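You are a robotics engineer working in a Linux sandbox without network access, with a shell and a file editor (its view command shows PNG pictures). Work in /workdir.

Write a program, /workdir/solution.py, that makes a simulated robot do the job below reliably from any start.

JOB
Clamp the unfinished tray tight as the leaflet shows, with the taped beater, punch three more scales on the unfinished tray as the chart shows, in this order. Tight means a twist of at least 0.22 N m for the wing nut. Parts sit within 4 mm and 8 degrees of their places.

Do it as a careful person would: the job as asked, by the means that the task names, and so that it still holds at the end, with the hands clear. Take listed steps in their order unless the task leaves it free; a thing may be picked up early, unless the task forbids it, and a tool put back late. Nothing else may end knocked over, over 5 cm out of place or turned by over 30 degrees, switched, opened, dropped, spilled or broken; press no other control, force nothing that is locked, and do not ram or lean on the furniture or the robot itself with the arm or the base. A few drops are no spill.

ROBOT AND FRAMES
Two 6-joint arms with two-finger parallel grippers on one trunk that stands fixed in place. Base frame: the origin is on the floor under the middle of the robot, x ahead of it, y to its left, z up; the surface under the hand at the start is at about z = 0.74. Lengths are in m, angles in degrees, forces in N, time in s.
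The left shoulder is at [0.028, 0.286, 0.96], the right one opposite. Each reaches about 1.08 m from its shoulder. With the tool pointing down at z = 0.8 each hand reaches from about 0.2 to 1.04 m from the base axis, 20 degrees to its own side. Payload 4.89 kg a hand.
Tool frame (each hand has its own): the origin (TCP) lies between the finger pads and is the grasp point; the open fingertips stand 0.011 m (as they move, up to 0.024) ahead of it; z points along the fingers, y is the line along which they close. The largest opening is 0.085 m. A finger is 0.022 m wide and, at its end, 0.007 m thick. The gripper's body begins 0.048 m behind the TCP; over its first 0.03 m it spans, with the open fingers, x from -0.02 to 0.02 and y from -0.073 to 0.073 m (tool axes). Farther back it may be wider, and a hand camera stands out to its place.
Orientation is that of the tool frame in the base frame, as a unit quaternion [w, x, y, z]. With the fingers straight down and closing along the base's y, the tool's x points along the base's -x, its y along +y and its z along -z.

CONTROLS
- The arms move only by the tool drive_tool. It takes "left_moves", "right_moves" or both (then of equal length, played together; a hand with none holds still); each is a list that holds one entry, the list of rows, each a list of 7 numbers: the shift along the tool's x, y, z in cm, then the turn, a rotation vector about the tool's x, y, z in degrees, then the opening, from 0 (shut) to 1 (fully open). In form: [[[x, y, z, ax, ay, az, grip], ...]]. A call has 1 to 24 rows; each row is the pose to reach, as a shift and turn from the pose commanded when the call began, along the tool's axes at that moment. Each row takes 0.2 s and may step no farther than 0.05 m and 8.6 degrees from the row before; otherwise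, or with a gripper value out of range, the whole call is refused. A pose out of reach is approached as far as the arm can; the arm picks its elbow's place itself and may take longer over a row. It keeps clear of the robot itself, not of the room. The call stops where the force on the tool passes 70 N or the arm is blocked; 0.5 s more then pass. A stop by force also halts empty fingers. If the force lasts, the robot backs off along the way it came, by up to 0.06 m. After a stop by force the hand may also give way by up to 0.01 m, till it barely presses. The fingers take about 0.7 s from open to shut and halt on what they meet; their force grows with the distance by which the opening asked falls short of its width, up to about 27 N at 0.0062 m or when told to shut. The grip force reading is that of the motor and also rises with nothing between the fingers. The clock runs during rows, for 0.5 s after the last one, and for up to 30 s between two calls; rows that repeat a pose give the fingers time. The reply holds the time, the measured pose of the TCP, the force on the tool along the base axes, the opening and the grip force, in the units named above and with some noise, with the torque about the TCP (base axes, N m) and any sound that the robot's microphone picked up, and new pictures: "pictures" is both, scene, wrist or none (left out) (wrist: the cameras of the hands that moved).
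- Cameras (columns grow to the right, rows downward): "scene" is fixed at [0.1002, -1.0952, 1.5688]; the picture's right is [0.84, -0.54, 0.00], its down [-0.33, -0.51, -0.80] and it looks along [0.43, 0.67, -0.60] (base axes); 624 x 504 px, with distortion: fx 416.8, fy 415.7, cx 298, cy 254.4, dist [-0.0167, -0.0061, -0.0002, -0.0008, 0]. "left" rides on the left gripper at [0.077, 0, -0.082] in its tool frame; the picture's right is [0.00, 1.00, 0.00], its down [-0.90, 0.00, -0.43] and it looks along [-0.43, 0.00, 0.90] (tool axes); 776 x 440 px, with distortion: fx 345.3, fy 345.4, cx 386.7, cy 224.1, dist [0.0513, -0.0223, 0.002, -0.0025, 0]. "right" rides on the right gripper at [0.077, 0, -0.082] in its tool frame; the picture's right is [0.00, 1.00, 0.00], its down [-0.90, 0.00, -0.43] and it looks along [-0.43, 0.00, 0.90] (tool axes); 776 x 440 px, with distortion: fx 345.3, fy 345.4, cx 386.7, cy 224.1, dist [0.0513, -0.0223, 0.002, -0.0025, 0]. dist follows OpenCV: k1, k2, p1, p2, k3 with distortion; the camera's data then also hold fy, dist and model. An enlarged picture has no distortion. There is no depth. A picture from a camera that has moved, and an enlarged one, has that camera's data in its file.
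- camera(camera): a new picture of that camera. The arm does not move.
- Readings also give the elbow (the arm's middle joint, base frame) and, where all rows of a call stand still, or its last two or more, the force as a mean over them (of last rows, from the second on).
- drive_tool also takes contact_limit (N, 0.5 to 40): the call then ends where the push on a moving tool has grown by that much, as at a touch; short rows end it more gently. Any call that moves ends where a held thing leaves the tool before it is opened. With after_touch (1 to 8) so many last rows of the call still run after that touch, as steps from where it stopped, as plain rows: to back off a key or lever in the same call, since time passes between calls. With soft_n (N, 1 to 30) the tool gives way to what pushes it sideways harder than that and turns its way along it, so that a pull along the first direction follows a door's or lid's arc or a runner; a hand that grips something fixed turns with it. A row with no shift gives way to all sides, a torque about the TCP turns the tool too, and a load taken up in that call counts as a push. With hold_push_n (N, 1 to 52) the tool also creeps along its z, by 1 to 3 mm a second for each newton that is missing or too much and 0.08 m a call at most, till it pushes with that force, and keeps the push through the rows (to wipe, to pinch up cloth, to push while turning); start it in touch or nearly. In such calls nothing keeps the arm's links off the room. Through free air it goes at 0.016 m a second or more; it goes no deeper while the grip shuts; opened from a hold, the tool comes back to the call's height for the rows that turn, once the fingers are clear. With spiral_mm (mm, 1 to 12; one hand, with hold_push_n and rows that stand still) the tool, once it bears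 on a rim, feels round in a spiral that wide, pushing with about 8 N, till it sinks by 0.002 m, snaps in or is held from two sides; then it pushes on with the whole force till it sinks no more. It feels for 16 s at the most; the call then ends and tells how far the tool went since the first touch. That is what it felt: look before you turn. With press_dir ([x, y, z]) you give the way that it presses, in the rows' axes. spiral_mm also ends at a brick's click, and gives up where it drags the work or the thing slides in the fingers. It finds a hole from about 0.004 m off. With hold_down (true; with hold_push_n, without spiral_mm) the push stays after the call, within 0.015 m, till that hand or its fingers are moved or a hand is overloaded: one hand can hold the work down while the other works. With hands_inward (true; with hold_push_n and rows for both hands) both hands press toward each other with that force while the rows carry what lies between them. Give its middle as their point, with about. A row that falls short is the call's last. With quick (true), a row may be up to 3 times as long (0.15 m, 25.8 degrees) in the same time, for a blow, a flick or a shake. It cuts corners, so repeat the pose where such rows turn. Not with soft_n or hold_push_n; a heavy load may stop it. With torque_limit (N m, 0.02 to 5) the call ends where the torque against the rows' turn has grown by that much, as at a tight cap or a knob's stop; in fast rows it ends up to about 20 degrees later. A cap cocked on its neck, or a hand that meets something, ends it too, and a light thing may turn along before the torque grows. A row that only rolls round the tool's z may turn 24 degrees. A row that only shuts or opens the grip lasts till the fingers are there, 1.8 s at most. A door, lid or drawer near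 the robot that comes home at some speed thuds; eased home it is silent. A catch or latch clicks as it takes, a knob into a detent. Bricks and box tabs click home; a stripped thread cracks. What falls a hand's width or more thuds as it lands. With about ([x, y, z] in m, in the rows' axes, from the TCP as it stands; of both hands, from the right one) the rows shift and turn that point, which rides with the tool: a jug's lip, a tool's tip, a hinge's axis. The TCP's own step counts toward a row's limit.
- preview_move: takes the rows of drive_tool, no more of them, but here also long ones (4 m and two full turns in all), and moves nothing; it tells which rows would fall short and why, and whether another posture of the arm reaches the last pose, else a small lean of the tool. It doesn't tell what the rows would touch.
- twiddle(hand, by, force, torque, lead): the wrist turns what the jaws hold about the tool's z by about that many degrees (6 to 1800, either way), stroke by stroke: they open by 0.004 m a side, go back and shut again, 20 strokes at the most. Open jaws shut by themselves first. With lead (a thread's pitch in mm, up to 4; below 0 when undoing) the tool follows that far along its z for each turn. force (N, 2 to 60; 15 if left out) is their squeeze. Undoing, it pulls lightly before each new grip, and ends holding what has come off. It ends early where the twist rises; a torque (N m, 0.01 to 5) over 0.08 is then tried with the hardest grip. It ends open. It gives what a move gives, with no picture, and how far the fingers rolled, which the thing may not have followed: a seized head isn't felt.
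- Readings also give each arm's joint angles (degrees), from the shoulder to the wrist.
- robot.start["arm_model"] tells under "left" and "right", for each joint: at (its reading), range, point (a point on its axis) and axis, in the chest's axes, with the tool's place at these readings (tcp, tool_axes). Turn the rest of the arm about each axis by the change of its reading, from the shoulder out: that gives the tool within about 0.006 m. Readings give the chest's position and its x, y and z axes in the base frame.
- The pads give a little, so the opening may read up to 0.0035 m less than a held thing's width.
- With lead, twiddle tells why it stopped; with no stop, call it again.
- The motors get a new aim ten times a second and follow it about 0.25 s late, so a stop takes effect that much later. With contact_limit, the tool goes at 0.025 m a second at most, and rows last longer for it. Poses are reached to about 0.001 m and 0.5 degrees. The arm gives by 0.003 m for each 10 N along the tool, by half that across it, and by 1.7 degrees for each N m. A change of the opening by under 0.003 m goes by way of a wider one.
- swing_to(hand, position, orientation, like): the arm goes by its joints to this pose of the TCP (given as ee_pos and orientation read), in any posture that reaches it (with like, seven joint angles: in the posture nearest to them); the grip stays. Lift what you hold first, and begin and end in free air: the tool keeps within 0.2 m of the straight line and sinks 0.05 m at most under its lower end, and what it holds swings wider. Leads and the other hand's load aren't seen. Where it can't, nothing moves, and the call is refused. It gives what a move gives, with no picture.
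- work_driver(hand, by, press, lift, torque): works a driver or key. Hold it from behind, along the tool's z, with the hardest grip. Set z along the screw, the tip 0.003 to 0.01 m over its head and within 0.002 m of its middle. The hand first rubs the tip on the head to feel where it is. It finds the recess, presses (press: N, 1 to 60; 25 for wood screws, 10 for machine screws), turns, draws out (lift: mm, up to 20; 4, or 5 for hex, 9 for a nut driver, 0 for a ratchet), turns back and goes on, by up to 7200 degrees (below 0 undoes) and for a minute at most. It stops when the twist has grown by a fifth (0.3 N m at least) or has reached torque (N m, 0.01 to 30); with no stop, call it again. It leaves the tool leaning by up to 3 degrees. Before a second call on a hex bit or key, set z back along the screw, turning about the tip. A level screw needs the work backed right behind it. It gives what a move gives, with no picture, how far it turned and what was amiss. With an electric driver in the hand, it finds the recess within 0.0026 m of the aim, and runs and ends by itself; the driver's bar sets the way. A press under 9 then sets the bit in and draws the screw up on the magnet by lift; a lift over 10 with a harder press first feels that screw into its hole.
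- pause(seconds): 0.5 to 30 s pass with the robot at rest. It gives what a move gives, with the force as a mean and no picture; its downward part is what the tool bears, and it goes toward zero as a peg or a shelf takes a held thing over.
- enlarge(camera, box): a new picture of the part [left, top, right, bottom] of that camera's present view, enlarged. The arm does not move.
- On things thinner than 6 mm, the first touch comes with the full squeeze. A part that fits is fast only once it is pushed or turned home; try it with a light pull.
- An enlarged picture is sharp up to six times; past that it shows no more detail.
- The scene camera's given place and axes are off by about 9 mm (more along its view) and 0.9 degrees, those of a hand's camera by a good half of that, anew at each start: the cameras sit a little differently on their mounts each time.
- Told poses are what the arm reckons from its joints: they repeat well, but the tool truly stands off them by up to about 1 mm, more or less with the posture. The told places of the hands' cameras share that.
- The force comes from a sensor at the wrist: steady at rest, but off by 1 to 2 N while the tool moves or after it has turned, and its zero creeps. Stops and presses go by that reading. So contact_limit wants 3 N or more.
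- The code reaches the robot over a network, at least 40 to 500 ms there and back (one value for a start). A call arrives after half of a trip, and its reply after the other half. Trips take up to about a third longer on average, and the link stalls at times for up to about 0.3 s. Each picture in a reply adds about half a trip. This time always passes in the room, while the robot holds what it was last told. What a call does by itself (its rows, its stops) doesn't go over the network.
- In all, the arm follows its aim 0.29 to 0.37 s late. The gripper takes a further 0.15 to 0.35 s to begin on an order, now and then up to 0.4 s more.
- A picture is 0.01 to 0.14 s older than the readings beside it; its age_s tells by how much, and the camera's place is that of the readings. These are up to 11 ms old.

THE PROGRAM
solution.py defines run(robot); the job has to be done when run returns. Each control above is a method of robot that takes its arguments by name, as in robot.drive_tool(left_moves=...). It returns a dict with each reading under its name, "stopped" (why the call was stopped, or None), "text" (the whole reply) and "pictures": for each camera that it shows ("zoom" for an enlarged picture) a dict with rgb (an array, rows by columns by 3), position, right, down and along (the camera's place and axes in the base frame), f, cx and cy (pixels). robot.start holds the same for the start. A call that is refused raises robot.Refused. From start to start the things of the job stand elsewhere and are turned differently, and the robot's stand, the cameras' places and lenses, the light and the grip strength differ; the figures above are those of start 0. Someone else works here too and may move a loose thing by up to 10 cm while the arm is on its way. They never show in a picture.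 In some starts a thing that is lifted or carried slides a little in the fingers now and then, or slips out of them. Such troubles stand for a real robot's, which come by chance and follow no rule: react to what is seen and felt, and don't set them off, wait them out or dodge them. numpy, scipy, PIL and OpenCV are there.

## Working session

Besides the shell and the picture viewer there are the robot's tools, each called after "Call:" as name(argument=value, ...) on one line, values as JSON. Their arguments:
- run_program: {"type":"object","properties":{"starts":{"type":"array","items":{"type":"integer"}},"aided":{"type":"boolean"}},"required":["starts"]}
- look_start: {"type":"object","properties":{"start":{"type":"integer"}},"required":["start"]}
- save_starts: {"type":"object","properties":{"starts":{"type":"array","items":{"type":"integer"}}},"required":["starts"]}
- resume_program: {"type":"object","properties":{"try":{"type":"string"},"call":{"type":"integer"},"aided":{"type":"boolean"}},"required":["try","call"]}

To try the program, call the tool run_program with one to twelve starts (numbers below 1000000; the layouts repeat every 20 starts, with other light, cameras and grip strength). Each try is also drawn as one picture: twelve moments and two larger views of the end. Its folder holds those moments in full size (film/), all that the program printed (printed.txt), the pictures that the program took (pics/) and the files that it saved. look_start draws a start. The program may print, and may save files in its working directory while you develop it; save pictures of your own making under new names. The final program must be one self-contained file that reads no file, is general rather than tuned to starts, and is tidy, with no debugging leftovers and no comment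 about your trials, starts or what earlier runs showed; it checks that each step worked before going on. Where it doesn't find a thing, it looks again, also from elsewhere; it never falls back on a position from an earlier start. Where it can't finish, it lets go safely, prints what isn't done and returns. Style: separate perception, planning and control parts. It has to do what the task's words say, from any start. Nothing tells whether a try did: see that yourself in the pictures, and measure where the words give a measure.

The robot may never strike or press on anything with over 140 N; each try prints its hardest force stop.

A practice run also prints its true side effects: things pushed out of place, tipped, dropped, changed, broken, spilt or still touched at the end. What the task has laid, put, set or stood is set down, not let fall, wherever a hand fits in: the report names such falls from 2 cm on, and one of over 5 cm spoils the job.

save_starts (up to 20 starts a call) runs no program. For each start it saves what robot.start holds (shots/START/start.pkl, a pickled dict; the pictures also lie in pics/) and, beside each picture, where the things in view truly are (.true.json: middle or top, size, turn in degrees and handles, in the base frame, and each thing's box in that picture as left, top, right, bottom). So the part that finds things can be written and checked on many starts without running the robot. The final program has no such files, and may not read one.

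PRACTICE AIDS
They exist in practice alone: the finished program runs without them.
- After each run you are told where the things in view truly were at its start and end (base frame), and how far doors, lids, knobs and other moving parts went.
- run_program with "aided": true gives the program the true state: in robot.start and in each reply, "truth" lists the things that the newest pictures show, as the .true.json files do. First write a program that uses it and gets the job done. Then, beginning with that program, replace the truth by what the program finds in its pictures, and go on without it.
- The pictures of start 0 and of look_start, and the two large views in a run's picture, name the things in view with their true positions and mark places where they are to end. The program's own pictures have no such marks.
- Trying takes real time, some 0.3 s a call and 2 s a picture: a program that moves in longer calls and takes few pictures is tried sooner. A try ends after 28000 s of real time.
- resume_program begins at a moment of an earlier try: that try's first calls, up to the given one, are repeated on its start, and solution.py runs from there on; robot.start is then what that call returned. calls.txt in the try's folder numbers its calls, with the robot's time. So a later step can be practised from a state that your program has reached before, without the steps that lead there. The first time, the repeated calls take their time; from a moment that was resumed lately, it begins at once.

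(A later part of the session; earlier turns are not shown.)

```bash
cd /workdir; cat src/d0_hand.py src/d1_skills.py
```

```text
# ======================================================================================
# Control
# ======================================================================================


class Trouble(Exception):
    """A step did not go as it should; it may be tried again."""


class Hand:
    """One arm, with its gripper and its camera."""

    def __init__(self, robot, side, readings):
        self.robot, self.side, self.readings = robot, side, readings
        self.arm = Arm(side, robot.start)
        self.opening = FULL_OPENING
        self.mount = self.wood = None
        self.load = self.hold = self.held_width = None

    def reading(self, name):
        return np.array(self.readings[f"{self.side}_{name}"], float)

    @property
    def pose(self):
        pose = shift(self.reading("ee_pos"))
        pose[:3, :3] = Rotation.from_quat(np.roll(self.reading("orientation"), -1)).as_matrix()
        return pose

    @property
    def width(self):
        return float(self.reading("width"))

    def drive(self, changes, openings=None, **options):
        """One call through these changes of the present pose. Tells whether something stopped it."""
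        rows = [[float(value) for value in (*100 * place_of(change), *turn_of(change), opening / FULL_OPENING)]
                for change, opening in zip(changes, openings or itertools.repeat(self.opening))]
        try:
            self.readings.update(self.robot.drive_tool(**{f"{self.side}_moves": [rows]}, **options))
        except self.robot.Refused as refusal:
            raise Trouble(f"a move was refused: {refusal}") from refusal
        if self.load:
            self.check_load()
        return bool(self.readings["stopped"])

    def check_load(self):
        thing, before = self.load, self.load.middle()
        thing.pose = self.pose @ self.hold
        if "left the tool" in (self.readings["stopped"] or ""):
            self.readings.update(self.robot.pause(seconds=1.0), stopped="slip")
        if self.width < 0.0012:
            thing.pose = shift(np.clip((before - thing.middle()) / 2, -0.06, 0.06)) @ thing.pose
            self.forget_load(lost=True)
            raise Trouble(f"the {thing.kind} slipped out of the fingers")
        if self.width < self.held_width - 0.005:
            self.held_width = self.width
            raise Trouble(f"the {thing.kind} has turned in the fingers")

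    def follow(self, poses, **options):
        for first in range(0, len(poses), 22):
            if first and not is_near(self.pose, poses[first - 1], 0.012, 4):
                raise Trouble(f"the {self.side} hand fell short on its way")
            here = inverse(self.pose)
            if self.drive([here @ pose for pose in poses[first:first + 22]], **options):
                return True
        return False

    def move(self, *way, step=0.04):
        """Go through free air by these way points."""
        centre = place_of(self.hold) if self.load else 0 * Z
        step = min(step, 0.03) if self.load else step
        poses = []
        for start, goal in zip((self.pose, *way), way):
            poses += self.arm.glide(start, goal, step, centre)
        if self.follow(poses + [way[-1]]):
            raise Trouble(f"the {self.side} hand was stopped on its way")
        if not is_near(self.pose, way[-1], 0.01, 4):
            raise Trouble(f"the {self.side} hand fell short of its goal")

    def touch(self, goal, force=5.0, step=0.0025):
        """Feel the way to the goal. Tells whether the tool met something."""
        return self.follow(self.arm.glide(self.pose, goal, step) + [goal], contact_limit=force)

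    def settle(self):
        self.drive([np.eye(4)])

    def grip(self, opening):
        self.opening = opening
        self.settle()

    def take_load(self, thing, hold):
        self.load, self.hold, self.held_width = thing, hold, self.width
        thing.held = thing.handled = True

    def forget_load(self, lost=False):
        self.load.lost = self.load.fallen = lost
        self.load.held, self.load = False, None

    def view(self, point=None, radius=None):
        """A picture from this hand's camera: all of it, or enlarged to this radius round a point."""
        if point is None:
            picture = self.robot.camera(camera=self.side)["pictures"][self.side]
        else:
            whole = self.robot.start["pictures"][self.side]
            size = np.array(whole["rgb"].shape[1::-1])
            x, y, depth = moved(inverse(self.pose @ CAMERA @ self.mount), point)
            half = size * np.clip(whole["f"] * radius / depth / size[1], 1 / 12, 1 / 2)
            middle = np.clip(whole["f"] * np.array([x, y]) / depth + (whole["cx"], whole["cy"]), half, size - half)
            corners = [int(value) for value in (*middle - half, *middle + half)]
            picture = self.robot.enlarge(camera=self.side, box=corners)["pictures"]["zoom"]
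        return View(picture, self.reading("ee_pos"), self.width, self.mount, self.wood)


# ---- Looking and carrying --------------------------------------------------------------

SURVEY = {"left": [((0.50, 0.10, 1.13), 0, -15), ((0.55, 0.12, 1.13), -85, -15)],
          "right": [((0.42, -0.66, 1.13), 0, -20), ((0.62, -0.68, 1.14), 0, -12), ((0.58, -0.62, 1.14), -90, -8),
                    ((0.58, -0.52, 1.14), 90, -15), ((0.56, -0.20, 1.14), 90, 0), ((0.42, -0.12, 1.14), 0, -25),
                    ((0.56, -0.10, 1.14), -80, -8), ((0.56, -0.10, 1.14), 0, -5)]}
REST = {"left": hand_pose((0.36, 0.56, 1.12)), "right": hand_pose((0.45, -0.66, 1.10))}
FEELS = {"strap": 1, "nut": 1, "punch": 3}


class Worker:
    """Both hands at the bench, with the skills to find, take and set down loose things."""

    def __init__(self, robot):
        readings = dict(robot.start)
        self.left, self.right = Hand(robot, "left", readings), Hand(robot, "right", readings)
        self.bench = None

    def survey(self):
        """Look over the whole table, calibrate both cameras on its grain, and find all the things."""
        views = {}
        self.right.move(hand_pose(*SURVEY["right"][0]))
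        for hand in (self.left, self.right):
            views[hand.side] = []
            for viewpoint in SURVEY[hand.side]:
                hand.move(hand_pose(*viewpoint))
                views[hand.side].append(hand.view())
            if hand is self.left:
                hand.move(REST["left"])
        mounts, agreeing = calibrate(views)
        if agreeing < 200:
            raise Trouble("the views of the table do not agree")
        for hand in (self.left, self.right):
            hand.mount, hand.wood = mounts[hand.side], wood_tint(views[hand.side])
            for view in views[hand.side]:
                view.wood = hand.wood
        self.bench = read_bench(views["left"] + views["right"])
        if self.bench is None:
            raise Trouble("the clamping board is not in view")

    def measure_studs(self):
        """See each stud from two sides: that gives its place, and the camera's error close to the hand."""
        hand, sightings = self.right, []
        for stud in self.bench.studs:
            outward = bearing(place_of(stud) - hand.arm.base)
            sightings.append([])
            for yaw in sorted((outward - 100, outward + 70), key=lambda a: abs(a - hand.arm.attitude(hand.pose)[2])):
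                self.travel(hand, hand_pose(place_of(stud) + 0.06 * Z, yaw, -8))
                sightings[-1].append(hand.view(place_of(stud) - 0.015 * Z, 0.035))
        self.bench.studs, hand.mount = locate_studs(self.bench.studs, sightings, hand.mount)
        first, second = map(place_of, self.bench.studs)
        self.bench.board = shift((first + second) / 2 - STUD_TOP * Z) @ turn(Z, bearing(first - second) - 90)

    def other(self, hand):
        return self.left if hand is self.right else self.right

    def scene(self, hand, parking=False):
        """The bench with the other arm, which is out of the way unless it is loaded or this one parks."""
        other = self.other(hand)
        pose = other.pose if other.load or parking else REST[other.side]
        return self.bench.with_arm(arm_bulk(other.arm, pose, other.load))

    def route(self, hand, goal):
        if hand.load:
            balls, centre = loaded_balls(hand.load, hand.hold, hand.width), place_of(hand.hold)
        else:
            balls, centre = hand_balls(max(hand.opening, hand.width)), 0 * Z
        return plan_route(self.scene(hand, goal is REST[hand.side]), hand.arm, hand.pose, goal, balls, centre)

    def travel(self, hand, goal):
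        """Go to the goal by a clear route. The other hand gets out of the way first, if it is empty."""
        if not self.other(hand).load and goal is not REST[hand.side]:
            self.park(self.other(hand))
        way = self.route(hand, goal)
        if way is None:
            raise Trouble(f"there is no clear way for the {hand.side} hand")
        hand.move(*way[:-1])
        if not is_near(way[-2], goal, 0.001, 1):
            hand.move(goal, step=0.025)

    def park(self, hand):
        if not is_near(hand.pose, REST[hand.side], 0.02, 5):
            self.travel(hand, REST[hand.side])

    def look_round(self, hand, point, distance, radius, count):
        """Views of a place from so many sides, as far as the hand gets there and nothing is in the way."""
        if hand.load:
            raise Trouble(f"the {hand.side} hand is not empty")
        views, balls = [], hand_balls(FULL_OPENING)
        hand.opening = FULL_OPENING
        for yaw in (-70, 10, 90, 160, -140):
            for pose in viewpoints(point, distance, yaw) if len(views) < count else ():
                if (self.bench.sees(place_of(pose @ CAMERA), point)
                        and room_at(self.bench, hand.arm, pose, balls, sink=0.015) > TRAVEL_ROOM
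                        and self.route(hand, pose)):
                    self.travel(hand, pose)
                    views.append(hand.view(point, radius))
                    break
        return views

    def inspect(self, hand, thing, guess):
        """Look closely whether a thing lies about here, and take in its exact pose if so."""
        size, count = max(BULKS[thing.kind]), 3 if lies_loose(thing.kind, guess) else 2
        views = self.look_round(hand, middle_of(thing.kind, guess), 0.24 + size, size + 0.025, count)
        score, pose = examine(self.bench, thing, guess, views)
        thing.lost = score < SURE[thing.kind]
        if not thing.lost:
            thing.pose = pose

    def search(self, hand, thing):
        """Find a thing that is not where it was: near that place first, then all over the table."""
        tried = []
        for place, reach in search_places(self.bench, thing):
            views = self.look_round(hand, place, 0.2 + reach, 1.2 * reach, 3)
            for _, pose in candidates(self.bench, thing, views, (place - reach, place + reach))[:3] if views else ():
                if not any(is_near(pose, other, 0.015, 180) for other in tried):
                    tried.append(pose)
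                    self.inspect(hand, thing, pose)
                if not thing.lost:
                    return
        raise Trouble(f"the {thing.kind} is nowhere to be seen")

    def confirm(self, hand, thing):
        """Look from where the hand is that a thing lies as believed, and take in its exact pose."""
        view = hand.view(thing.middle(), max(BULKS[thing.kind]) + 0.025)
        score, pose = recheck(self.bench, thing, view)
        if score < LIKELY:
            thing.lost = True
            raise Trouble(f"the {thing.kind} is no longer where it was")
        thing.pose = pose

    def seize(self, hand, thing, grasp):
        """Go to a thing, see that it is still there, and shut the fingers on it."""
        if hand.load:
            raise Trouble(f"the {hand.side} hand is not empty")
        planned, straight = thing.pose @ grasp.pose, lies_loose(thing.kind, thing.pose)
        thing.failed_grasps.append(planned)
        hand.opening = max(grasp.opening, 0.05) if thing.kind == "strap" and not grasp.cost else grasp.opening
        self.travel(hand, backed(planned, HOVER, straight))
        if grasp.cost < LOOSE:
            self.confirm(hand, thing)
        goal = thing.pose @ grasp.pose
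        if not is_near(planned, goal, 0.014 if thing.kind == "beater" else 0.006, 10):
            thing.failed_grasps.clear()
            raise Trouble(f"the {thing.kind} lies otherwise than planned for")
        hand.opening = grasp.opening
        hand.move(backed(goal, 0.025, straight), step=0.02)
        if hand.touch(goal, 8.0, 0.004) and not is_near(hand.pose, goal, 0.003, 5):
            thing.lost = True
            raise Trouble(f"the fingers met something on their way to the {thing.kind}")
        hand.grip(0)
        if not max(0.0012, grasp.width - grasp.give) < hand.width < grasp.width + 0.005:
            thing.lost = True
            hand.grip(grasp.opening)
            raise Trouble(f"the fingers did not close on the {thing.kind} as they should")
        thing.failed_grasps.clear()
        hand.take_load(thing, inverse(hand.pose) @ thing.pose)

    def take(self, hand, thing, grasp):
        self.seize(hand, thing, grasp)
        if lies_loose(thing.kind, thing.pose) and tilt_of(hand.pose) < 175:
            hand.move(backed(hand.pose, HOVER, straight=True), step=0.02)

    def look_at_load(self, hand):
        """See how the held thing sits in the fingers. Gives the view."""
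        thing = hand.load
        if thing.kind == "punch":
            view = hand.view(moved(thing.pose, 0.018 * Z), 0.032)
        else:
            view = hand.view(thing.middle(), max(BULKS[thing.kind]) + 0.02)
        pose = refit_held(thing.kind, thing.pose, view)
        if pose is None:
            raise Trouble(f"the {thing.kind} is not held as it should be")
        thing.pose, hand.hold = pose, inverse(hand.pose) @ pose
        return view

    def lower(self, hand, goal):
        """Lower the held thing till it is borne. A small one that stops early feels for its way."""
        thing = hand.load
        for feel in range(FEELS.get(thing.kind, 0) + 1):
            if feel:
                hand.drive([np.eye(4)] * 2, hold_push_n=5, spiral_mm=5, press_dir=list(-hand.pose[2, :3]))
            hand.touch(raised(hand.pose, goal[2, 3] - thing.pose[2, 3] - 0.008))
            if thing.pose[2, 3] < goal[2, 3] + (0.005 if thing.kind in SMALL else 0.009):
                return
        raise Trouble(f"the {thing.kind} does not go down into its place")

    def put(self, hand, goal, opening):
        """Carry the held thing over the goal, set it down, let go, and look at it."""
        thing = hand.load
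        above = raised(goal, entry_height(self.bench, thing, goal))
        self.travel(hand, raised(above, 0.012) @ inverse(hand.hold))
        if thing.kind != "tray":
            with contextlib.suppress(Trouble):
                self.look_at_load(hand)
        hand.move(above @ inverse(hand.hold), step=0.01)
        self.lower(hand, goal)
        self.release(hand, opening)
        thing.pose = goal
        if thing.kind == "tray":
            self.inspect(hand, thing, goal)
        else:
            self.confirm(hand, thing)

    def release(self, hand, opening):
        hand.forget_load()
        hand.grip(opening)
        hand.move(backed(hand.pose, HOVER), step=0.02)

    def transfer(self, hands, thing, goals, makeshift=False):
        """Set a thing at one of the goals with the first of these hands that can. Tells whether one could."""
        for hand in hands:
            plan = plan_transfer(self.scene(hand), hand.arm, thing, goals, makeshift)
            if plan:
                grasp, goal = plan
                self.take(hand, thing, grasp)
                if grasp.cost < LOOSE:
                    self.put(hand, goal, grasp.opening)
                else:
                    self.let_go(hand)
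                return True
        return False

    def lay_aside(self, thing, benches):
        """Move a thing to a free spot: set right if it can be, else turned halfway or left as it lies."""
        rests = RESTS.get(thing.kind, [UPRIGHT])
        for lying in (*rests[:2 if tilt_of(thing.pose) > 120 else 1], thing.pose):
            if self.transfer((self.right, self.left), thing, aside_goals(benches, thing, lying), makeshift=True):
                return
        raise Trouble(f"there is no way to take the {thing.kind}")

    def bring(self, thing, goals, distance, angle, hands=None):
        """One try at setting a thing down at one of its goals; it is laid aside first if it lies badly."""
        def is_there():
            return not thing.lost and not thing.fallen and any(is_near(thing.pose, goal, distance, angle) for goal in goals)

        if thing.lost:
            self.search(self.right, thing)
        if not is_there() and not self.transfer(hands or (self.right,), thing, goals):
            self.lay_aside(thing, [self.bench])
        return is_there()

    def let_go(self, hand):
        """Leave the hand empty and in free air; what it holds is laid down on a free part of the table."""
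        if hand.load:
            thing = hand.load
            goals = (raised(goal, 0.6 * max(BULKS[thing.kind]) + 0.05) for goal in dumping_poses(self.bench, thing, hand.pose))
            for goal in itertools.islice((goal for goal in goals if hand.load and self.route(hand, goal)), 3):
                with contextlib.suppress(Trouble):
                    self.travel(hand, goal)
                    break
        if hand.load:
            hand.held_width = 0
            hand.touch(raised(hand.pose, TABLE - hand.pose[2, 3]), 8.0)
            hand.forget_load(lost=True)
        if hand.opening == 0:
            hand.grip(min(hand.width + 0.014, FULL_OPENING))
        if hand.pose[2, 3] < TABLE + 0.2:
            hand.move(backed(hand.pose, HOVER, straight=True), step=0.02)

    def free_hands(self, hands=None):
        for hand in hands or (self.right, self.left):
            with contextlib.suppress(Trouble):
                self.let_go(hand)

    def stand_back(self):
        """End with both hands empty and clear of the work."""
        if self.bench:
            self.free_hands()
            for hand in (self.right, self.left):
                with contextlib.suppress(Trouble):
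                    self.park(hand)

    def persist(self, step, *arguments, tries=8, recover=None):
        """Try a step till it tells that it is done; after trouble, free the hands first."""
        for _ in range(tries):
            try:
                if step(*arguments):
                    return
            except Trouble as trouble:
                print(f"Trying again: {trouble}.")
                (recover or self.free_hands)()
        raise Trouble("it did not work in several tries")
```

```bash
cd /workdir; cat src/d2_clamp.py src/d3_punch.py src/d9_job.py
```

```text
# ---- Clamping the tray -----------------------------------------------------------------

THREAD_START, NUT_SEAT, THREAD_PITCH = -0.0152, -0.0227, 0.00125
FORK_PLAY = 44
TIGHT = 0.42


def rolls(angle, step):
    return [turn(Z, part) for part in np.linspace(0, angle, int(np.ceil(abs(angle) / step)) + 1)[1:]]


def screwed(nut, angle):
    """A nut's pose after it has been turned clockwise by this angle."""
    return raised(nut, -THREAD_PITCH * angle / 360) @ turn(Z, -angle)


class Clamping:
    """The leaflet's steps: the pad, the tray, two straps, two wing nuts."""

    def __init__(self, worker):
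        self.worker, self.bench, self.hand = worker, worker.bench, worker.right
        self.tray_seat = self.bench.board @ shift(0, 0, BOARD_TOP + PAD_TOP) @ turn(Z, -90)
        self.nuts = []

    def seats(self, kind, stud):
        stud = shift(place_of(stud)) @ turn(Z, yaw_of(self.bench.board) + 90)
        if kind == "strap":
            return any_yaw(raised(stud, HEEL_TOP - STUD_TOP), 180)
        return any_yaw(raised(stud, THREAD_START), 30)

    def lay_pad(self):
        goals = any_yaw(raised(self.bench.board, BOARD_TOP), 30)
        self.worker.persist(self.worker.bring, self.bench.one("pad"), goals, 0.003, 16)

    def keep_in_reach(self, part):
        """Lay a part aside if the tray, once it is on the pad, would leave no room to take it."""
        if part.lost:
            self.worker.search(self.hand, part)
        later = self.worker.scene(self.hand).after({self.bench.one("tray"): self.tray_seat})
        if plan_transfer(later, self.hand.arm, part, self.seats(part.kind, self.bench.studs[0])):
            return True
        self.worker.lay_aside(part, [self.bench, later])
        return False

    def seat_tray(self, tray):
        """Set the tray on the pad, then push it to the very middle with the fingertips at its rim."""
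        hand, middle = self.hand, place_of(self.tray_seat)
        if not self.worker.bring(tray, [self.tray_seat], 0.011, 5):
            return False
        if not is_near(tray.pose, self.tray_seat, 0.0016, 5):
            for way in heading(np.arange(45.0, 360, 90)):
                if (place_of(tray.pose) - middle) @ way > 0.0008:
                    rim = middle + (TRAY_RADIUS + 0.0092) * way + (TRAY_TOP + 0.015) * Z
                    goal = hand_pose(rim, wrap(bearing(way), 180))
                    hand.opening = 0.002
                    self.worker.travel(hand, shift(0.016 * way) @ goal)
                    hand.touch(goal, 15.0, 0.002)
                    hand.move(shift(0.008 * way) @ goal, shift(0.008 * way + HOVER * Z) @ goal)
            self.worker.inspect(hand, tray, self.tray_seat)
        return not tray.lost and is_near(tray.pose, self.tray_seat, 0.002, 5)

    def lay_tray(self):
        for part in self.bench.all("nut") + self.bench.all("strap"):
            self.worker.persist(self.keep_in_reach, part)
        self.worker.persist(self.seat_tray, self.bench.one("tray"), tries=10)

    def fit_pair(self, kind, angle):
        """Put one part of this kind over each stud, the left one on the left."""
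        parts = sorted(self.bench.all(kind), key=lambda part: -part.pose[1, 3])
        for part, stud in zip(parts, self.bench.studs):
            self.worker.persist(self.worker.bring, part, self.seats(kind, stud), 0.003, angle)
        return parts

    def lay_straps(self):
        self.fit_pair("strap", 6)

    def start_nuts(self):
        self.nuts = list(zip(self.fit_pair("nut", 16), self.bench.studs))

    def over_nut(self, nut, stud, offset, lowest):
        """The upright hand on the stud's axis at the nut's height, turned by offset from its wings."""
        ahead = bearing(place_of(stud) - self.hand.arm.base) - 15
        yaw = ahead + lowest + (yaw_of(nut.pose) + offset - ahead - lowest) % 180
        return hand_pose((*stud[:2, 3], nut.pose[2, 3] + 0.0285), yaw), yaw - ahead - lowest

    def reach_nut(self, nut, stud, offset, lowest, opening):
        """See how the wings stand and bring the open fingers down round them."""
        hand = self.hand
        hand.opening = 0.06
        self.worker.travel(hand, raised(self.over_nut(nut, stud, offset, lowest)[0], HOVER))
        score, pose = wing_pose(nut.pose, hand.view(nut.middle(), 0.045))
        if score < 0.3:
            raise Trouble("the wing nut is not to be seen on its stud")
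        nut.pose = pose
        goal, stroke = self.over_nut(nut, stud, offset, lowest)
        hand.opening = opening
        hand.move(raised(goal, 0.03), step=0.04)
        if hand.touch(goal, 8.0, 0.004):
            raise Trouble("the fingers met the wing nut")
        return stroke

    def run_down(self, nut, stud):
        """Turn a nut by half turns, pinched by its wing tips, till it all but bears on its strap."""
        hand = self.hand
        stroke = self.reach_nut(nut, stud, 90, -90, 0.058)
        back = [shift(0, 0, THREAD_PITCH * angle / 360) @ turn(Z, -angle) for angle in np.linspace(0, 180, 9)]
        hand.grip(0)
        while hand.width > 0.04:
            left = (nut.pose[2, 3] - stud[2, 3] - NUT_SEAT) / THREAD_PITCH * 360
            before, stroke = hand.pose, np.clip(left, 1, stroke)
            stiff = hand.drive(rolls(stroke, 23), torque_limit=0.45)
            turned = apart(before, hand.pose)[1]
            nut.pose = screwed(nut.pose, turned)
            if stiff or left - turned < 10:
                break
            stroke = 180
            hand.drive(back + back[-1:] * 2, [0.058] * 10 + [0])
        hand.grip(0.058)
        hand.move(raised(hand.pose, 0.04))
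        return nut.pose[2, 3] - stud[2, 3] < NUT_SEAT + THREAD_PITCH / 2

    def tighten(self, nut, stud, most):
        """Turn a nut by this angle at most, the fingers a fork behind its wings. Gives the twist felt."""
        hand = self.hand
        most = min(self.reach_nut(nut, stud, 0, -20, 0.028) + 125, FORK_PLAY + most)
        first = hand.arm.attitude(hand.pose)[2]
        hand.drive(rolls(30, 15) + [turn(Z, 30)] * 2)
        idle = hand.reading("ft_torque")[2]
        hand.drive(rolls(most - 30, max(2.2, (most - 30) / 23)), torque_limit=0.2)
        for _ in range(30):
            hand.drive([turn(Z, 2)] * 3)
            twist, turned = hand.reading("ft_torque")[2] - idle, first - hand.arm.attitude(hand.pose)[2]
            if twist >= TIGHT or turned > most:
                break
        nut.pose = screwed(nut.pose, max(turned - FORK_PLAY, 0))
        hand.drive(rolls(-30, 15))
        hand.move(raised(hand.pose, 0.04))
        return twist

    def tighten_nuts(self):
        """Bring both nuts down, then tighten them in turns, a little at a time, so that the tray stays level."""
        for nut in self.nuts:
            self.worker.persist(self.run_down, *nut, tries=4)
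        twists = [TIGHT / 2] * 2
        for nut in self.nuts[::-1] * 8:
            twists.append(self.tighten(*nut, 100 if max(twists[-2:]) < 0.08 else 35))
            if min(twists[-3:]) >= TIGHT:
                return self.worker.persist(self.tray_sits, self.bench.one("tray"), tries=2)
        raise Trouble("the wing nuts do not come tight")

    def tray_sits(self, tray):
        self.worker.inspect(self.hand, tray, self.tray_seat)
        return not tray.lost and is_near(tray.pose, self.tray_seat, 0.004, 8)


# ---- Punching the scales ---------------------------------------------------------------

ROWS = (1, 2, 3)
PUNCH_GRASP = Grasp(hand_pose(0.060 * Z, 0, 55) @ shift(0, 0, -0.012), 0.0122, 0.034)
FREE_SIDE = -45
STRIKING_SPOT, BUTT_SPOT = 0.08, -0.12
SWING = np.array([0.294, 0.147, 0, 0.147]) - 0.082
FIRST_BLOWS, MOST_BLOWS = 3, 9


def beater_over(slot, spot):
    """The level beater, across the left hand and a little away from it, with this spot on the punch."""
    return slot @ turn(Z, 90) @ shift(-spot, -0.006, PUNCH_LENGTH)


def lookout(slot):
    """Where the right hand's camera sees the punch past the beater, between the left hand's fingers."""
    return slot @ hand_pose((0.115, 0.06, 0.153), 90)


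class Punching:
    """The chart's steps. The left hand stands the punch on the tray, the right one swings the beater."""

    def __init__(self, worker):
        self.worker, self.bench, self.left, self.right = worker, worker.bench, worker.left, worker.right
        self.tray, self.punch, self.beater = map(self.bench.one, ("tray", "punch", "beater"))
        self.waiting = self.bench.board @ hand_pose((0.03, -0.45, 0.10), -20)
        self.level_hold, self.blows = None, 0

    def take_beater(self):
        hand, beater = self.right, self.beater
        for _ in range(3):
            if beater.lost:
                self.worker.search(hand, beater)
            if not beater.handled:
                beater.home = beater.pose
            plan = plan_transfer(self.worker.scene(hand), hand.arm, beater, [self.waiting @ DOWN])
            if plan:
                self.worker.take(hand, beater, plan[0])
                self.level_hold = hand.hold
                return self.worker.travel(hand, self.waiting)
            self.worker.lay_aside(beater, [self.bench])
        raise Trouble("the beater cannot be taken by its middle")

    def lay_beater(self, spots):
        hand = self.right
        grasp = Grasp(inverse(hand.hold), hand.width, hand.width + 0.010)
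        for spot in spots + aside_goals([self.bench], self.beater):
            if lane_room(self.worker.scene(hand), hand.arm, grasp, spot, self.beater) > 0.002:
                return self.worker.put(hand, spot, grasp.opening)
        raise Trouble("there is no room to lay the beater down")

    def lay_beater_back(self):
        self.lay_beater(spots_near(self.bench, self.beater, self.beater.home))

    def twist_punch(self, yaw):
        """Turn the punch in its block, pinched at its head, till its round side faces this way."""
        hand, change = self.left, wrap(yaw - yaw_of(self.punch.pose))
        if abs(change) > 8:
            flat = 45 * round((-30 - change / 2 - yaw_of(self.punch.pose)) / 45)
            self.worker.seize(hand, self.punch, Grasp(hand_pose(0.098 * Z, flat), 0.011, 0.03))
            hand.move(hand.pose @ turn(Z, -change))
            self.worker.release(hand, 0.03)

    def take_punch(self):
        """Take the punch with its round side away from the hand; if it faces another way, turn it again."""
        hand = self.left
        for _ in range(4):
            self.twist_punch(FREE_SIDE)
            self.worker.take(hand, self.punch, PUNCH_GRASP)
            views = []
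            for lift in (0.055, 0.045):
                hand.move(raised(hand.pose, lift), step=0.012)
                views.insert(0, self.worker.look_at_load(hand))
            spin = read_spin(self.punch.pose, views)
            hand.hold = hand.hold @ turn(Z, spin)
            if self.holds_punch_well():
                return
            self.stand_punch_back()
        raise Trouble("the punch does not come to face the right way")

    def holds_punch_well(self):
        return is_near(inverse(self.left.hold), PUNCH_GRASP.pose, 0.010, 12)

    def check_punch_grip(self):
        if not self.holds_punch_well():
            raise Trouble("the punch has slid in the fingers")

    def stand_punch_back(self):
        yaw = FREE_SIDE + yaw_of(PUNCH_GRASP.pose @ self.left.hold)
        self.worker.put(self.left, self.punch.home @ turn(Z, yaw), PUNCH_GRASP.opening)

    def house_punch(self):
        """One try at having the punch stand in its block, wherever it has got to."""
        home = self.punch.home
        if self.punch.lost:
            self.worker.inspect(self.right, self.punch, home @ turn(Z, FREE_SIDE))
            self.punch.fallen = False
        return self.worker.bring(self.punch, any_yaw(home, 45), 0.005, 30, (self.left, self.right))

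    def take_tools(self):
        if not self.left.load:
            self.worker.persist(self.house_punch)
        if not self.right.load:
            self.take_beater()
        if not self.left.load:
            self.take_punch()

    def put_tools_down(self):
        """Put both tools back; failing that, set them down where there is room."""
        if self.left.load and self.right.load:
            with contextlib.suppress(Trouble):
                self.worker.travel(self.right, self.waiting)
        for hand, put_back in ((self.left, self.stand_punch_back), (self.right, self.lay_beater_back)):
            with contextlib.suppress(Trouble):
                if hand.load:
                    put_back()
            self.worker.free_hands((hand,))

    def punch_stands(self, slot, distance):
        """Look past the beater whether the punch stands upright and this near to a slot."""
        hand = self.right
        if not is_near(hand.pose, lookout(slot), 0.005, 2):
            hand.move(lookout(slot))
        view = hand.view(place_of(slot) + 0.045 * Z, 0.05)
        view.hide(self.beater.pose, [self.beater.skin], 0.002)
        tie_to_tray(view, self.tray.pose)
        score, pose = locate_punch(self.punch.pose, view, slot)
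        if score < 0.35:
            raise Trouble("the punch is not where the fingers should hold it")
        self.punch.pose, self.left.hold = pose, inverse(self.left.pose) @ pose
        self.check_punch_grip()
        return is_near(pose, slot, distance, 3)

    def stand_punch(self, slot):
        """Stand the punch upright on a slot, lightly pressed on, and see that it is truly there."""
        hand = self.left
        for height in (0.014, 0.004, 0.004, 0.004, 0.004):
            standing = slot @ inverse(hand.hold)
            hand.move(raised(hand.pose, 0.004), raised(standing, height), step=0.012)
            hand.settle()
            if not hand.follow([raised(standing, z) for z in np.arange(height, -0.008, -0.0011)], contact_limit=3.0):
                raise Trouble("the punch does not meet the tray")
            hand.follow([raised(hand.pose, -0.001)])
            if self.punch_stands(slot, 0.0007):
                return
        raise Trouble("the punch does not come to stand on its place")

    def press_beater(self, slot, spot):
        """Level the beater between the fingers by easing this spot of it onto the punch."""
        hand = self.right
        press = beater_over(slot, spot) @ inverse(self.level_hold)
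        above = raised(press, 0.12)
        hand.move(raised(hand.pose, above[2, 3] - hand.pose[2, 3]), above, press, press, raised(press, 0.04))

    def grip_is_good(self):
        """Whether the beater still lies level, and deep enough between the fingers, to take a blow."""
        hand = self.right
        self.worker.look_at_load(hand)
        first, now = inverse(self.level_hold), inverse(hand.hold)
        return is_near(first, now, 0.02, 14) and now[2, 3] - first[2, 3] < 0.008

    def renew_grip(self, slot):
        """Lay the beater down and take it anew, if it has slid."""
        if not self.grip_is_good():
            self.lay_beater([])
            self.take_beater()
            self.worker.travel(self.right, lookout(slot))
            if not self.grip_is_good():
                raise Trouble("the beater slides in the fingers")

    def strike(self, slot):
        """One blow. It knocks the beater's head up between the fingers, so its butt is pressed back after."""
        hand = self.right
        contact = beater_over(slot, STRIKING_SPOT) @ inverse(hand.hold)
        swing = [raised(contact, height) @ turn(Y, -150 * height) for height in SWING]
        hand.move(raised(hand.pose, 0.03), swing[0])
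        hand.settle()
        self.left.check_load()
        if hand.follow(swing[1:], quick=True):
            raise Trouble("the blow was stopped")
        self.blows += 1
        self.left.check_load()
        self.press_beater(slot, BUTT_SPOT)
        hand.move(lookout(slot))

    def is_cut(self, slot, neighbour):
        """Lift the punch and look whether the cut is as wide as that of the finished scale beside it.

        A reflection in the tray can hide the cuts, so it may take a look from another side.
        """
        hand = self.left
        for aside in (0, 0.035, -0.035):
            hand.move(slot @ shift(0, aside, 0.03) @ inverse(hand.hold), step=0.015)
            view = hand.view((place_of(slot) + place_of(neighbour)) / 2, 0.014)
            tie_to_tray(view, self.tray.pose)
            if cut_width(view, slot) > 0.72 * max(cut_width(view, neighbour), 0.00075):
                return True
        return False

    def cut_scale(self, slot, neighbour):
        """Strike a few blows and look; again if the cut is faint."""
        self.take_tools()
        self.worker.travel(self.left, raised(slot, 0.04) @ inverse(self.left.hold))
        self.worker.look_at_load(self.left)
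        self.check_punch_grip()
        self.worker.travel(self.right, lookout(slot))
        while self.blows < FIRST_BLOWS or not self.is_cut(slot, neighbour):
            if self.blows >= MOST_BLOWS:
                print("A cut still looks faint after many blows.")
                break
            for blow in range(max(FIRST_BLOWS - self.blows, 2)):
                self.renew_grip(slot)
                if blow == 0 or not self.punch_stands(slot, 0.001):
                    self.stand_punch(slot)
                self.strike(slot)
        return True

    def punch_scale(self, row):
        """Add a scale at the clockwise end of a row."""
        last, self.blows = FIELD_SPANS[row][0], 0
        slots = [self.tray.pose @ slot_pose(row, index) for index in (last - 1, last)]
        self.worker.persist(self.cut_scale, *slots, recover=self.put_tools_down)

    def tools_are_home(self):
        if not self.house_punch():
            return False
        self.twist_punch(yaw_of(self.punch.home))
        return self.worker.bring(self.beater, spots_near(self.bench, self.beater, self.beater.home), 0.012, 10)

    def put_tools_back(self):
        self.put_tools_down()
        self.worker.persist(self.tools_are_home)


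# ---- The job ---------------------------------------------------------------------------

STEPS = ("lay the pad", "lay the tray", "lay the straps", "start the wing nuts", "tighten the wing nuts",
         "punch the first scale", "punch the second scale", "punch the third scale", "put the tools back")


def look_over(worker):
    worker.survey()
    for thing in worker.bench.things:
        if thing.lost:
            worker.search(worker.right, thing)
    worker.measure_studs()
    return True


def actions(worker):
    """What is done for each of the steps."""
    clamping, punching = Clamping(worker), Punching(worker)
    return [clamping.lay_pad, clamping.lay_tray, clamping.lay_straps, clamping.start_nuts, clamping.tighten_nuts,
            *(functools.partial(punching.punch_scale, row) for row in ROWS), punching.put_tools_back]


def run(robot):
    worker, undone = Worker(robot), list(STEPS)
    try:
        worker.persist(look_over, worker, tries=3)
        for action in actions(worker):
            action()
            undone.pop(0)
    except Trouble as trouble:
        print(f"Giving up: {trouble}.")
    finally:
        worker.stand_back()
        print(f"Not done: {', '.join(undone)}." if undone else "The tray is clamped and three scales are punched.")
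```

```bash
cd /workdir; cat src/b6_cuts.py src/b5_read.py; cat src/b2_shapes.py
```

```text
# ---- The tools at work, and their cuts -------------------------------------------------


def tie_to_tray(view, tray):
    """Shift a view so that the chasing shows exactly where the tray is believed to be."""
    offsets = lattice(((-0.005, 0.005), (-0.005, 0.005), (0, 0)), (21, 21, 1))
    pixels = view.project(moved(tray, np.vstack(FIELD + RINGS)) + offsets[:, None])
    lines = line_map(view, view.on_level([np.array(view.rgb.shape[1::-1]) / 2], tray[2, 3] + tray_height(0))[0])
    hits = sample(lines, pixels).sum(1) / (sample(view.clear, pixels).sum(1) + 30)
    rough = shift(offsets[hits.argmax()]) @ tray
    seen = fit(SHAPES["chasing"], rough, [view], (0.0012, 0.0008), np.array([0.003, 0.003, 0, 0, 0, 0]))
    view.pose = tray @ inverse(seen) @ view.pose


def locate_beater(pose, view):
    """The held beater's pose, by its tape, however a blow has turned it."""
    starts = [view.tool @ shift(slide, 0, 0) @ turn(Y, pitch) @ inverse(view.tool) @ pose
              for pitch in (0, -12, 12, -25, 25) for slide in (0, -0.015)]
    fits = [fit(SHAPES["tape"], start, [view], COARSE + FINE, BETWEEN_PADS, view.tool) for start in starts]
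    return max(fits, key=lambda pose: likeness(SHAPES["tape"], pose, [view]))


def flanks(radius):
    return box((0,), (-radius, radius), (0.028, 0.030, 0.032, 0.034))


# The borders by which the held punch is known from either side: (colour, points on it, points beside it).
FRONT_MARKS = [("orange", arc(0.0054, 0.0268), arc(0.0054, 0.0238)),
               ("orange", flanks(0.0060), flanks(0.0074)),
               ("orange", arc(0.0052, 0.0675), arc(0.0052, 0.0695)),
               ("black", arc(0.0056, 0.0925), arc(0.0056, 0.0945)),
               ("black", arc(-0.0063, PUNCH_LENGTH), arc(-0.0049, PUNCH_LENGTH))]
BACK_MARKS = [("orange", arc(-0.0058, 0.0253), arc(-0.0058, 0.0241)),
              ("orange", flanks(0.0062), flanks(0.0072))]


def match_marks(marks, pose, view, *passes):
    """How well the punch's marks fit a view at best, and its pose then.

    Each pass gives the reach and the step of a search along x, y and z in mm, and in pitch.
    """
    def shown(cue, points):
        placed = (points - foot) @ turns.as_matrix().transpose(0, 2, 1) + foot + tries[:, None, :3] / 1000
        return sample(blur(view.colour(cue), width), view.project(moved(pose, placed))).mean(1)

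    foot, width = 0.025 * Z, 0.0003 / view.pixel_size(place_of(pose))
    for spans in passes:
        tries = np.array(list(itertools.product(*(np.arange(-far, far + 1e-6, step) for far, step in spans))))
        turns = Rotation.from_rotvec(tries[:, 3:] * Y, degrees=True)
        scores = np.mean([shown(cue, inner) - shown(cue, outer) for cue, inner, outer in marks], 0)
        *offset, pitch = tries[scores.argmax()]
        pose = pose @ shift(foot + np.array(offset) / 1000) @ turn(Y, pitch) @ shift(-foot)
    return float(scores.max()), pose


def locate_punch(pose, view, slot):
    """How well the punch that stands near a slot fits the other hand's view, and its pose."""
    return match_marks(FRONT_MARKS, raised(pose, slot[2, 3] - pose[2, 3]), view,
                       ((10, 0.5), (1.5, 1.5), (0, 1), (15, 0.5)), ((0.6, 0.1), (1.6, 0.1), (0, 1), (0.8, 0.1)))


def locate_held_punch(pose, view):
    """The same for the view of the hand that holds it. A camera beyond its head cannot tell."""
    eye = place_of(inverse(pose) @ view.pose)
    if eye[2] > PUNCH_LENGTH + 0.03:
        return 0.0, pose
    return match_marks(BACK_MARKS, pose @ turn(Z, 45 * round(bearing(-eye) / 45)), view,
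                       ((0, 1), (3, 0.5), (30, 0.5), (0, 1)), ((0, 1), (0.6, 0.1), (0.6, 0.1), (0, 1)))


def blade_edges(spin):
    """Points on the edges that the gouge shows from behind when turned by this angle, and a step across each."""
    def on_blade(angle):
        return abs(wrap(angle - spin)) <= 86

    def in_front(angle):
        return abs(wrap(angle)) > 89 or not on_blade(180 - angle)

    edges = [(SCALE_RADIUS * heading(angle), Z) for angle in np.arange(spin - 80.0, spin + 81, 8)
             if in_front(angle) and abs(wrap(angle, 180)) < 65]
    for z in np.arange(0.001, 0.021, 0.001):
        radius = np.interp(z, (0, 0.008, 0.016, 0.022), (0.0064, 0.0068, 0.0062, 0.0053))
        edges += [(arc(radius, z, angle), Y) for angle in (spin - 85.0, spin + 85.0, -90.0, 90.0)
                  if on_blade(angle) and in_front(angle)]
        core = np.interp(z, (0.011, 0.0225), (0.0022, 0.005))
        edges += [((0, y, z), Y) for y in (-core, core)
                  if z > 0.011 and not on_blade(180 - np.degrees(np.arcsin(y / radius)))]
    return np.array(edges).transpose(1, 0, 2) * [[[1]], [[0.00025]]]


def read_spin(pose, views):
    """By what angle the held punch is turned from this pose. Its eight flats square it in the fingers."""
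    def sharpness(spin):
        points, steps = blade_edges(spin)
        total = 0.0
        for view in views:
            seen = view.tool @ inverse(views[0].tool) @ pose
            sides = [np.log(sample(view.rgb, view.project(moved(seen, points + way * steps + offsets[:, None]))) + 30)
                     for way in (-1, 1)]
            jumps = np.linalg.norm(sides[0] - sides[1], axis=2)
            total += (jumps / (jumps + 0.2) - 0.3).sum(1)
        return total.max()

    offsets = lattice(((0, 0), (-0.002, 0.002), (-0.0015, 0.0025)), (1, 21, 21))
    pose = locate_held_punch(pose, views[0])[1]
    return max(range(-135, 181, 45), key=sharpness)


def cut_width(view, slot):
    """The width of the bright arc near a slot, taken at its flanks; zero if there is none."""
    def profiles(centres, angles, offsets):
        arcs = (SCALE_RADIUS + offsets)[:, None] * heading(angles)[:, None]
        points = moved(slot, centres[:, None, None] + arcs)
        return sample(grey, view.project(points.reshape(len(centres), -1, 3))).reshape(points.shape[:3])

    grey = view.rgb.mean(2)
    centres = lattice(((-0.003, 0.003), (-0.003, 0.003), (0, 0)), (41, 41, 1))
    levels = profiles(centres, np.linspace(-75, 75, 31), np.array([-9, -2, 0, 2, 9]) / 1e4)
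    ridges = np.median(levels[..., 1:4].mean(2) - levels[..., ::4].max(2), axis=1)
    if ridges.max() < 8:
        return 0.0
    offsets = np.linspace(-0.001, 0.001, 41)
    levels = profiles(centres[[ridges.argmax()]], np.r_[-74.0:-39:2, 40:75:2], offsets)[0]
    levels -= np.percentile(levels, 15, axis=1, keepdims=True)
    return float(np.median((levels > levels.max(1, keepdims=True) / 2).mean(1)) * np.ptp(offsets))


# ---- Reading the bench ----------------------------------------------------------------

COUNTS = {"tray": 1, "pad": 1, "beater": 1, "strap": 2, "nut": 2}
COARSE, FINE = (0.012, 0.006, 0.003), (0.0015, 0.001)


def candidates(bench, thing, views, region):
    """Where in this region a thing may lie: on the table, on the board, or on a round thing."""
    if thing.kind in SMALL:
        return small_candidates(bench, thing, views, region)
    feet = ring(0.06, 0, 6)[:, :2] if thing.kind in ROUND else [0]
    region = region[0] - max(BULKS[thing.kind]), region[1] + max(BULKS[thing.kind])

    def ground(xy):
        return np.max([bench.ground(xy + foot, (thing,)) for foot in feet], 0)

    found = find(thing.kind, views, region, ground, lambda points: bench.vacant(points, (thing,)))
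    return [entry for entry in found if entry[0] > 0.12]


def read_bench(views):
    """The bench as the survey shows it. A thing that does not show is marked as lost."""
    boards, punches = find("board", views), find("standing punch", views)
    if not boards or not punches or boards[0][0] < 0.35:
        return None
    board, grid = boards[0][1], Grid(*BENCH, 0.005)
    top, hidden = map_table(views, grid)
    bench = Bench(shift(place_of(board)) @ turn(Z, wrap(yaw_of(board), 180)), grid, top)
    block = shift(punches[0][1][:2, 3], TABLE) @ turn(Z, yaw_of(bench.board))
    bench.block = fit(SHAPES["block"], block, best_views(views, "block", block), (0.005, 0.003, *FINE))
    bench.things.append(Thing("punch", raised(bench.block, HOLE_FLOOR)))
    for kind, count in COUNTS.items():
        if kind == "strap":
            bench.note_tall_things(hidden)
        least = 0.15 if kind == "tray" else 0.3
        poses = [pose for score, pose in find(kind, views, vacant=bench.vacant) if score > least]
        for k in range(count):
            thing = Thing(kind, poses[k] if k < len(poses) else board)
            thing.lost = k >= len(poses)
            if kind == "tray":
                thing.pose = fit_tray(thing.pose, best_views(views, kind, thing.pose, 3))[1]
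            bench.things.append(thing)
    return bench


def locate_studs(studs, sightings, mount, far=0.47):
    """The studs' places, and the mount turned about a far point so that the near views agree too."""
    terms, offsets = [], []
    for k, (stud, views) in enumerate(zip(studs, sightings)):
        for view in views:
            seen = fit(SHAPES["stud"], stud, [view], (0.003, 0.0015, 0.0008), np.array([0.003, 0.003, 0, 0, 0, 0]))
            terms.append(np.c_[np.eye(2, 4, 2 * k), view.tool[:2, :2]])
            offsets.append((seen - stud)[:2, 3])
    *errors, bias = np.linalg.lstsq(np.vstack(terms), np.hstack(offsets), rcond=None)[0].reshape(3, 2)
    nudge = np.cross(Z, bias @ CAMERA[:2, :3]) / (far - sightings[0][0].depth(place_of(studs[0])))
    return ([shift(error, 0) @ stud for error, stud in zip(errors, studs)],
            mount @ screw(np.r_[far * Z, nudge]) @ shift(-far * Z))


def sleeve_shows(pose, view):
    """How clearly the sleeve of a punch that stands in its hole shows there, however it leans."""
    facing = shift(place_of(pose)) @ turn(Z, bearing(place_of(view.pose) - place_of(pose)))
    sleeve = moved(facing, box((0.006,), (-0.003, 0, 0.003), (0.044, 0.052, 0.060)))
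    return float(sample(view.colour("orange"), view.project(sleeve + ring(0.001, 0, 6)[:, None])).mean(1).max())


def refit(kind, pose, views, freedom=LEVEL):
    """A thing's exact pose near the believed one, and how well it fits there."""
    if kind == "tray":
        return fit_tray(pose, views, freedom)
    if is_standing(kind, pose):
        return min(sleeve_shows(pose, view) for view in views), pose
    pose = fit(SHAPES[kind], pose, views, COARSE + FINE, freedom * NO_SPIN if kind in ROUND else freedom)
    shapes = (kind, "tape") if kind == "beater" else (kind,)
    return np.mean([likeness(SHAPES[shape], pose, views) for shape in shapes]), pose


def recheck(bench, thing, view):
    """The same from a hand close over it. One that leans far sees too flatly to measure anew."""
    kind, pose = thing.kind, thing.pose
    if kind == "tray":
        return 1.6 * settle_tray(pose, [view])[0], pose
    if lies_loose(kind, pose):
        views = masked_views(bench, thing, [view], bench.over_tray(thing.middle()))
        poses = [fit(SHAPES[kind], pose, views, reaches) for reaches in (SHARP, COARSE + FINE)]
        score, seen = ranked(zip(np.add(crispness(kind, poses, views), (0.04, 0)), poses))[0]
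    else:
        score, seen = refit(kind, pose, [view])
    return score, pose if tilt_of(view.pose) < 125 and is_near(seen, pose, 0.005, 10) else seen


def examine(bench, thing, guess, views):
    """From close views, how a thing lies at a guessed place: level in one of its ways, or leaning."""
    kind, middle, size = thing.kind, middle_of(thing.kind, guess), max(BULKS[thing.kind]) + 0.04
    if not views:
        return 0.0, guess
    if is_standing(kind, guess):
        return refit(kind, guess, views)
    if kind in SMALL:
        return locate_small(bench, thing, middle, views)
    starts = [guess] + [pose for _, pose in candidates(bench, thing, views, (middle - 0.04, middle + 0.04))[:1]]
    level = ranked(refit(kind, start, views) for start in starts)[0]
    leaning = refit(kind, fit(SHAPES[kind], level[1], views, (size / 5, size / 8), FREE), views, FREE)
    rise = middle_of(kind, leaning[1])[2] - middle_of(kind, level[1])[2]
    return leaning if leaning[0] > level[0] + 0.03 and abs(rise) > (0.002 if kind in ROUND else 0.005) else level


def refit_held(kind, pose, view):
    """A held thing's pose. It can slide along the pads and turn between them; a wide one also sags."""
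    if kind == "beater":
        return locate_beater(pose, view)
    if kind == "punch":
        score, seen = locate_held_punch(pose, view)
        return pose @ shift(Z * place_of(inverse(pose) @ seen)) if score > 0.3 else None
    shape = SHAPES[kind]
    sag = np.array([0, 0, 0, 0.05 * (kind == "pad"), 0, 0])
    poses = [fit(shape, pose, [view], FINE, np.array([0.001, 0.001, 0, 0, 0, 0])),
             fit(shape, pose, [view], COARSE + FINE, BETWEEN_PADS + sag, view.tool)]
    kept, slid = crispness(kind, poses, [view]) if kind in SMALL else [likeness(shape, one, [view]) for one in poses]
    return poses[slid > kept + 0.05]


def wing_pose(pose, view):
    """The pose of a nut on its stud, however its wings stand, and how well it fits."""
    spin = np.array([0.001, 0.001, 0, 0, 0, 0.5])
    return ranked(refit("nut", pose @ turn(Z, yaw), [view], spin) for yaw in range(0, 180, 30))[0]


# ---- What the things look like --------------------------------------------------------


def lathe(*profile, count=24):
    return np.vstack([ring(radius, z, count) for radius, z in profile])


def nut_wing(side):
    edge = [(7, 15), (10, 5.3), (18.8, 8.5), (20.5, 10.8), (23, 22), (22, 25), (19.9, 26.5), (13.9, 26.5),
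            (11.6, 25)]
    return np.array([(side * x, y, z) for x, z in edge for y in (-2.8, 2.8)]) / 1000


def beater_length(*sections):
    """A length of the beater, from its cross-sections (x, half width, half height)."""
    corners = [(1, 0.62), (0.78, 1)]
    return np.array([(x, sy * a * half_y, BEATER_TOP / 2 + sz * b * half_z) for x, half_y, half_z in sections
                     for a, b in corners for sy in (-1, 1) for sz in (-1, 1)])


STOPS = [moved(turn(Z, angle), box((0.094, 0.110), (-0.008, 0.008), (BOARD_TOP, BOARD_TOP + 0.016)))
         for angle in (45, 135, 225, 315)]
BOLTS = [place + lathe((0.0075, 0), (0.007, 0.001))
         for place in box((-0.0853, 0.0853), (-0.1908, 0.1908), (BOARD_TOP,))]
TAPE = beater_length((-0.132, 0.0238, 0.0153), (-0.040, 0.0238, 0.0153))
RINGS = [on_tray(ring(radius, 0, 60)) for radius in (0.066, 0.070, 0.074, 0.078, 0.1426, 0.1452, 0.1478)]
FIELD = [scale_arc(slot_pose(row, index), 7)
         for row, (first, last) in enumerate(FIELD_SPANS) for index in range(first, last + 1)]

SHAPES = {
    "board": Shape([(stop, "brass") for stop in STOPS] + [(bolt, "steel") for bolt in BOLTS]),
    "stud": Shape([(lathe((0.004, -0.034), (0.004, -0.0008), (0.0032, 0)), "steel")], spacing=0.0007),
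    "block": Shape([(box(*[(-BLOCK_HALF, BLOCK_HALF)] * 2, (BLOCK_TOP,)), "edge")]),
    "pad": Shape([(lathe((PAD_OUTER, 0), (PAD_OUTER, 0.0125), (0.090, PAD_TOP), count=72), "red")],
                 [(ring(PAD_INNER, PAD_TOP, 48), "edge")], spacing=0.005),
    "tray": Shape([(lathe((TRAY_RADIUS, 0.0405), (0.1595, TRAY_TOP), count=120), "brass")], spacing=0.006),
    "rings": Shape(curves=[(line, "line") for line in RINGS]),
    "chasing": Shape(curves=[(line, "line") for line in RINGS + FIELD]),
    "strap": Shape([(box(*[(-half, half) for half in STRAP_HALF], (0, STRAP_TOP)), "steel")],
                   [(ring(0.005, STRAP_TOP, 32), "edge")], shiny_bar=True),
    "nut": Shape([(lathe((0.0105, 0), (0.0105, 0.0015), (0.0077, 0.0152)), "brass"),
                  (nut_wing(1), "brass"), (nut_wing(-1), "brass")], spacing=0.0012),
    "tape": Shape([(TAPE, "blue")]),
    "beater": Shape([(TAPE, "blue"),
                     (beater_length((-0.179, 0.008, 0.007), (-0.173, 0.017, 0.012), (-0.158, 0.0225, 0.0145),
                                    (0.145, 0.0235, 0.015), (0.171, 0.017, 0.012), (0.179, 0.008, 0.007)),
                      "dull")], spacing=0.004),
    "punch": Shape([(lathe((0.006, 0.0245), (0.0067, 0.0265), (0.0064, 0.063), (0.0058, 0.066)), "orange"),
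                    (lathe((0.0055, 0.066), (0.0055, 0.0915)), "black")], spacing=0.001),
    "standing punch": Shape([(lathe((SLEEVE_RADIUS, 0.037), (SLEEVE_RADIUS, 0.060)), "orange")],
                            spacing=0.001),
}

UPRIGHT = np.eye(4)
RESTS = {
    "strap": [UPRIGHT, shift(0, STRAP_TOP / 2, STRAP_HALF[1]) @ turn(X, 90)],
    "nut": [UPRIGHT, shift(0, 0.012, 0.0103) @ turn(X, 103), shift(0, 0, NUT_TOP) @ turn(X, 180)],
    "beater": [UPRIGHT, shift(0, BEATER_TOP / 2, BEATER_HALF[1]) @ turn(X, 90)],
    "punch": [shift(0, 0, SLEEVE_RADIUS) @ turn(Y, 90)],
    "standing punch": [shift(0, 0, HOLE_FLOOR)],
}
ROUND = ("pad", "tray", "standing punch")
```

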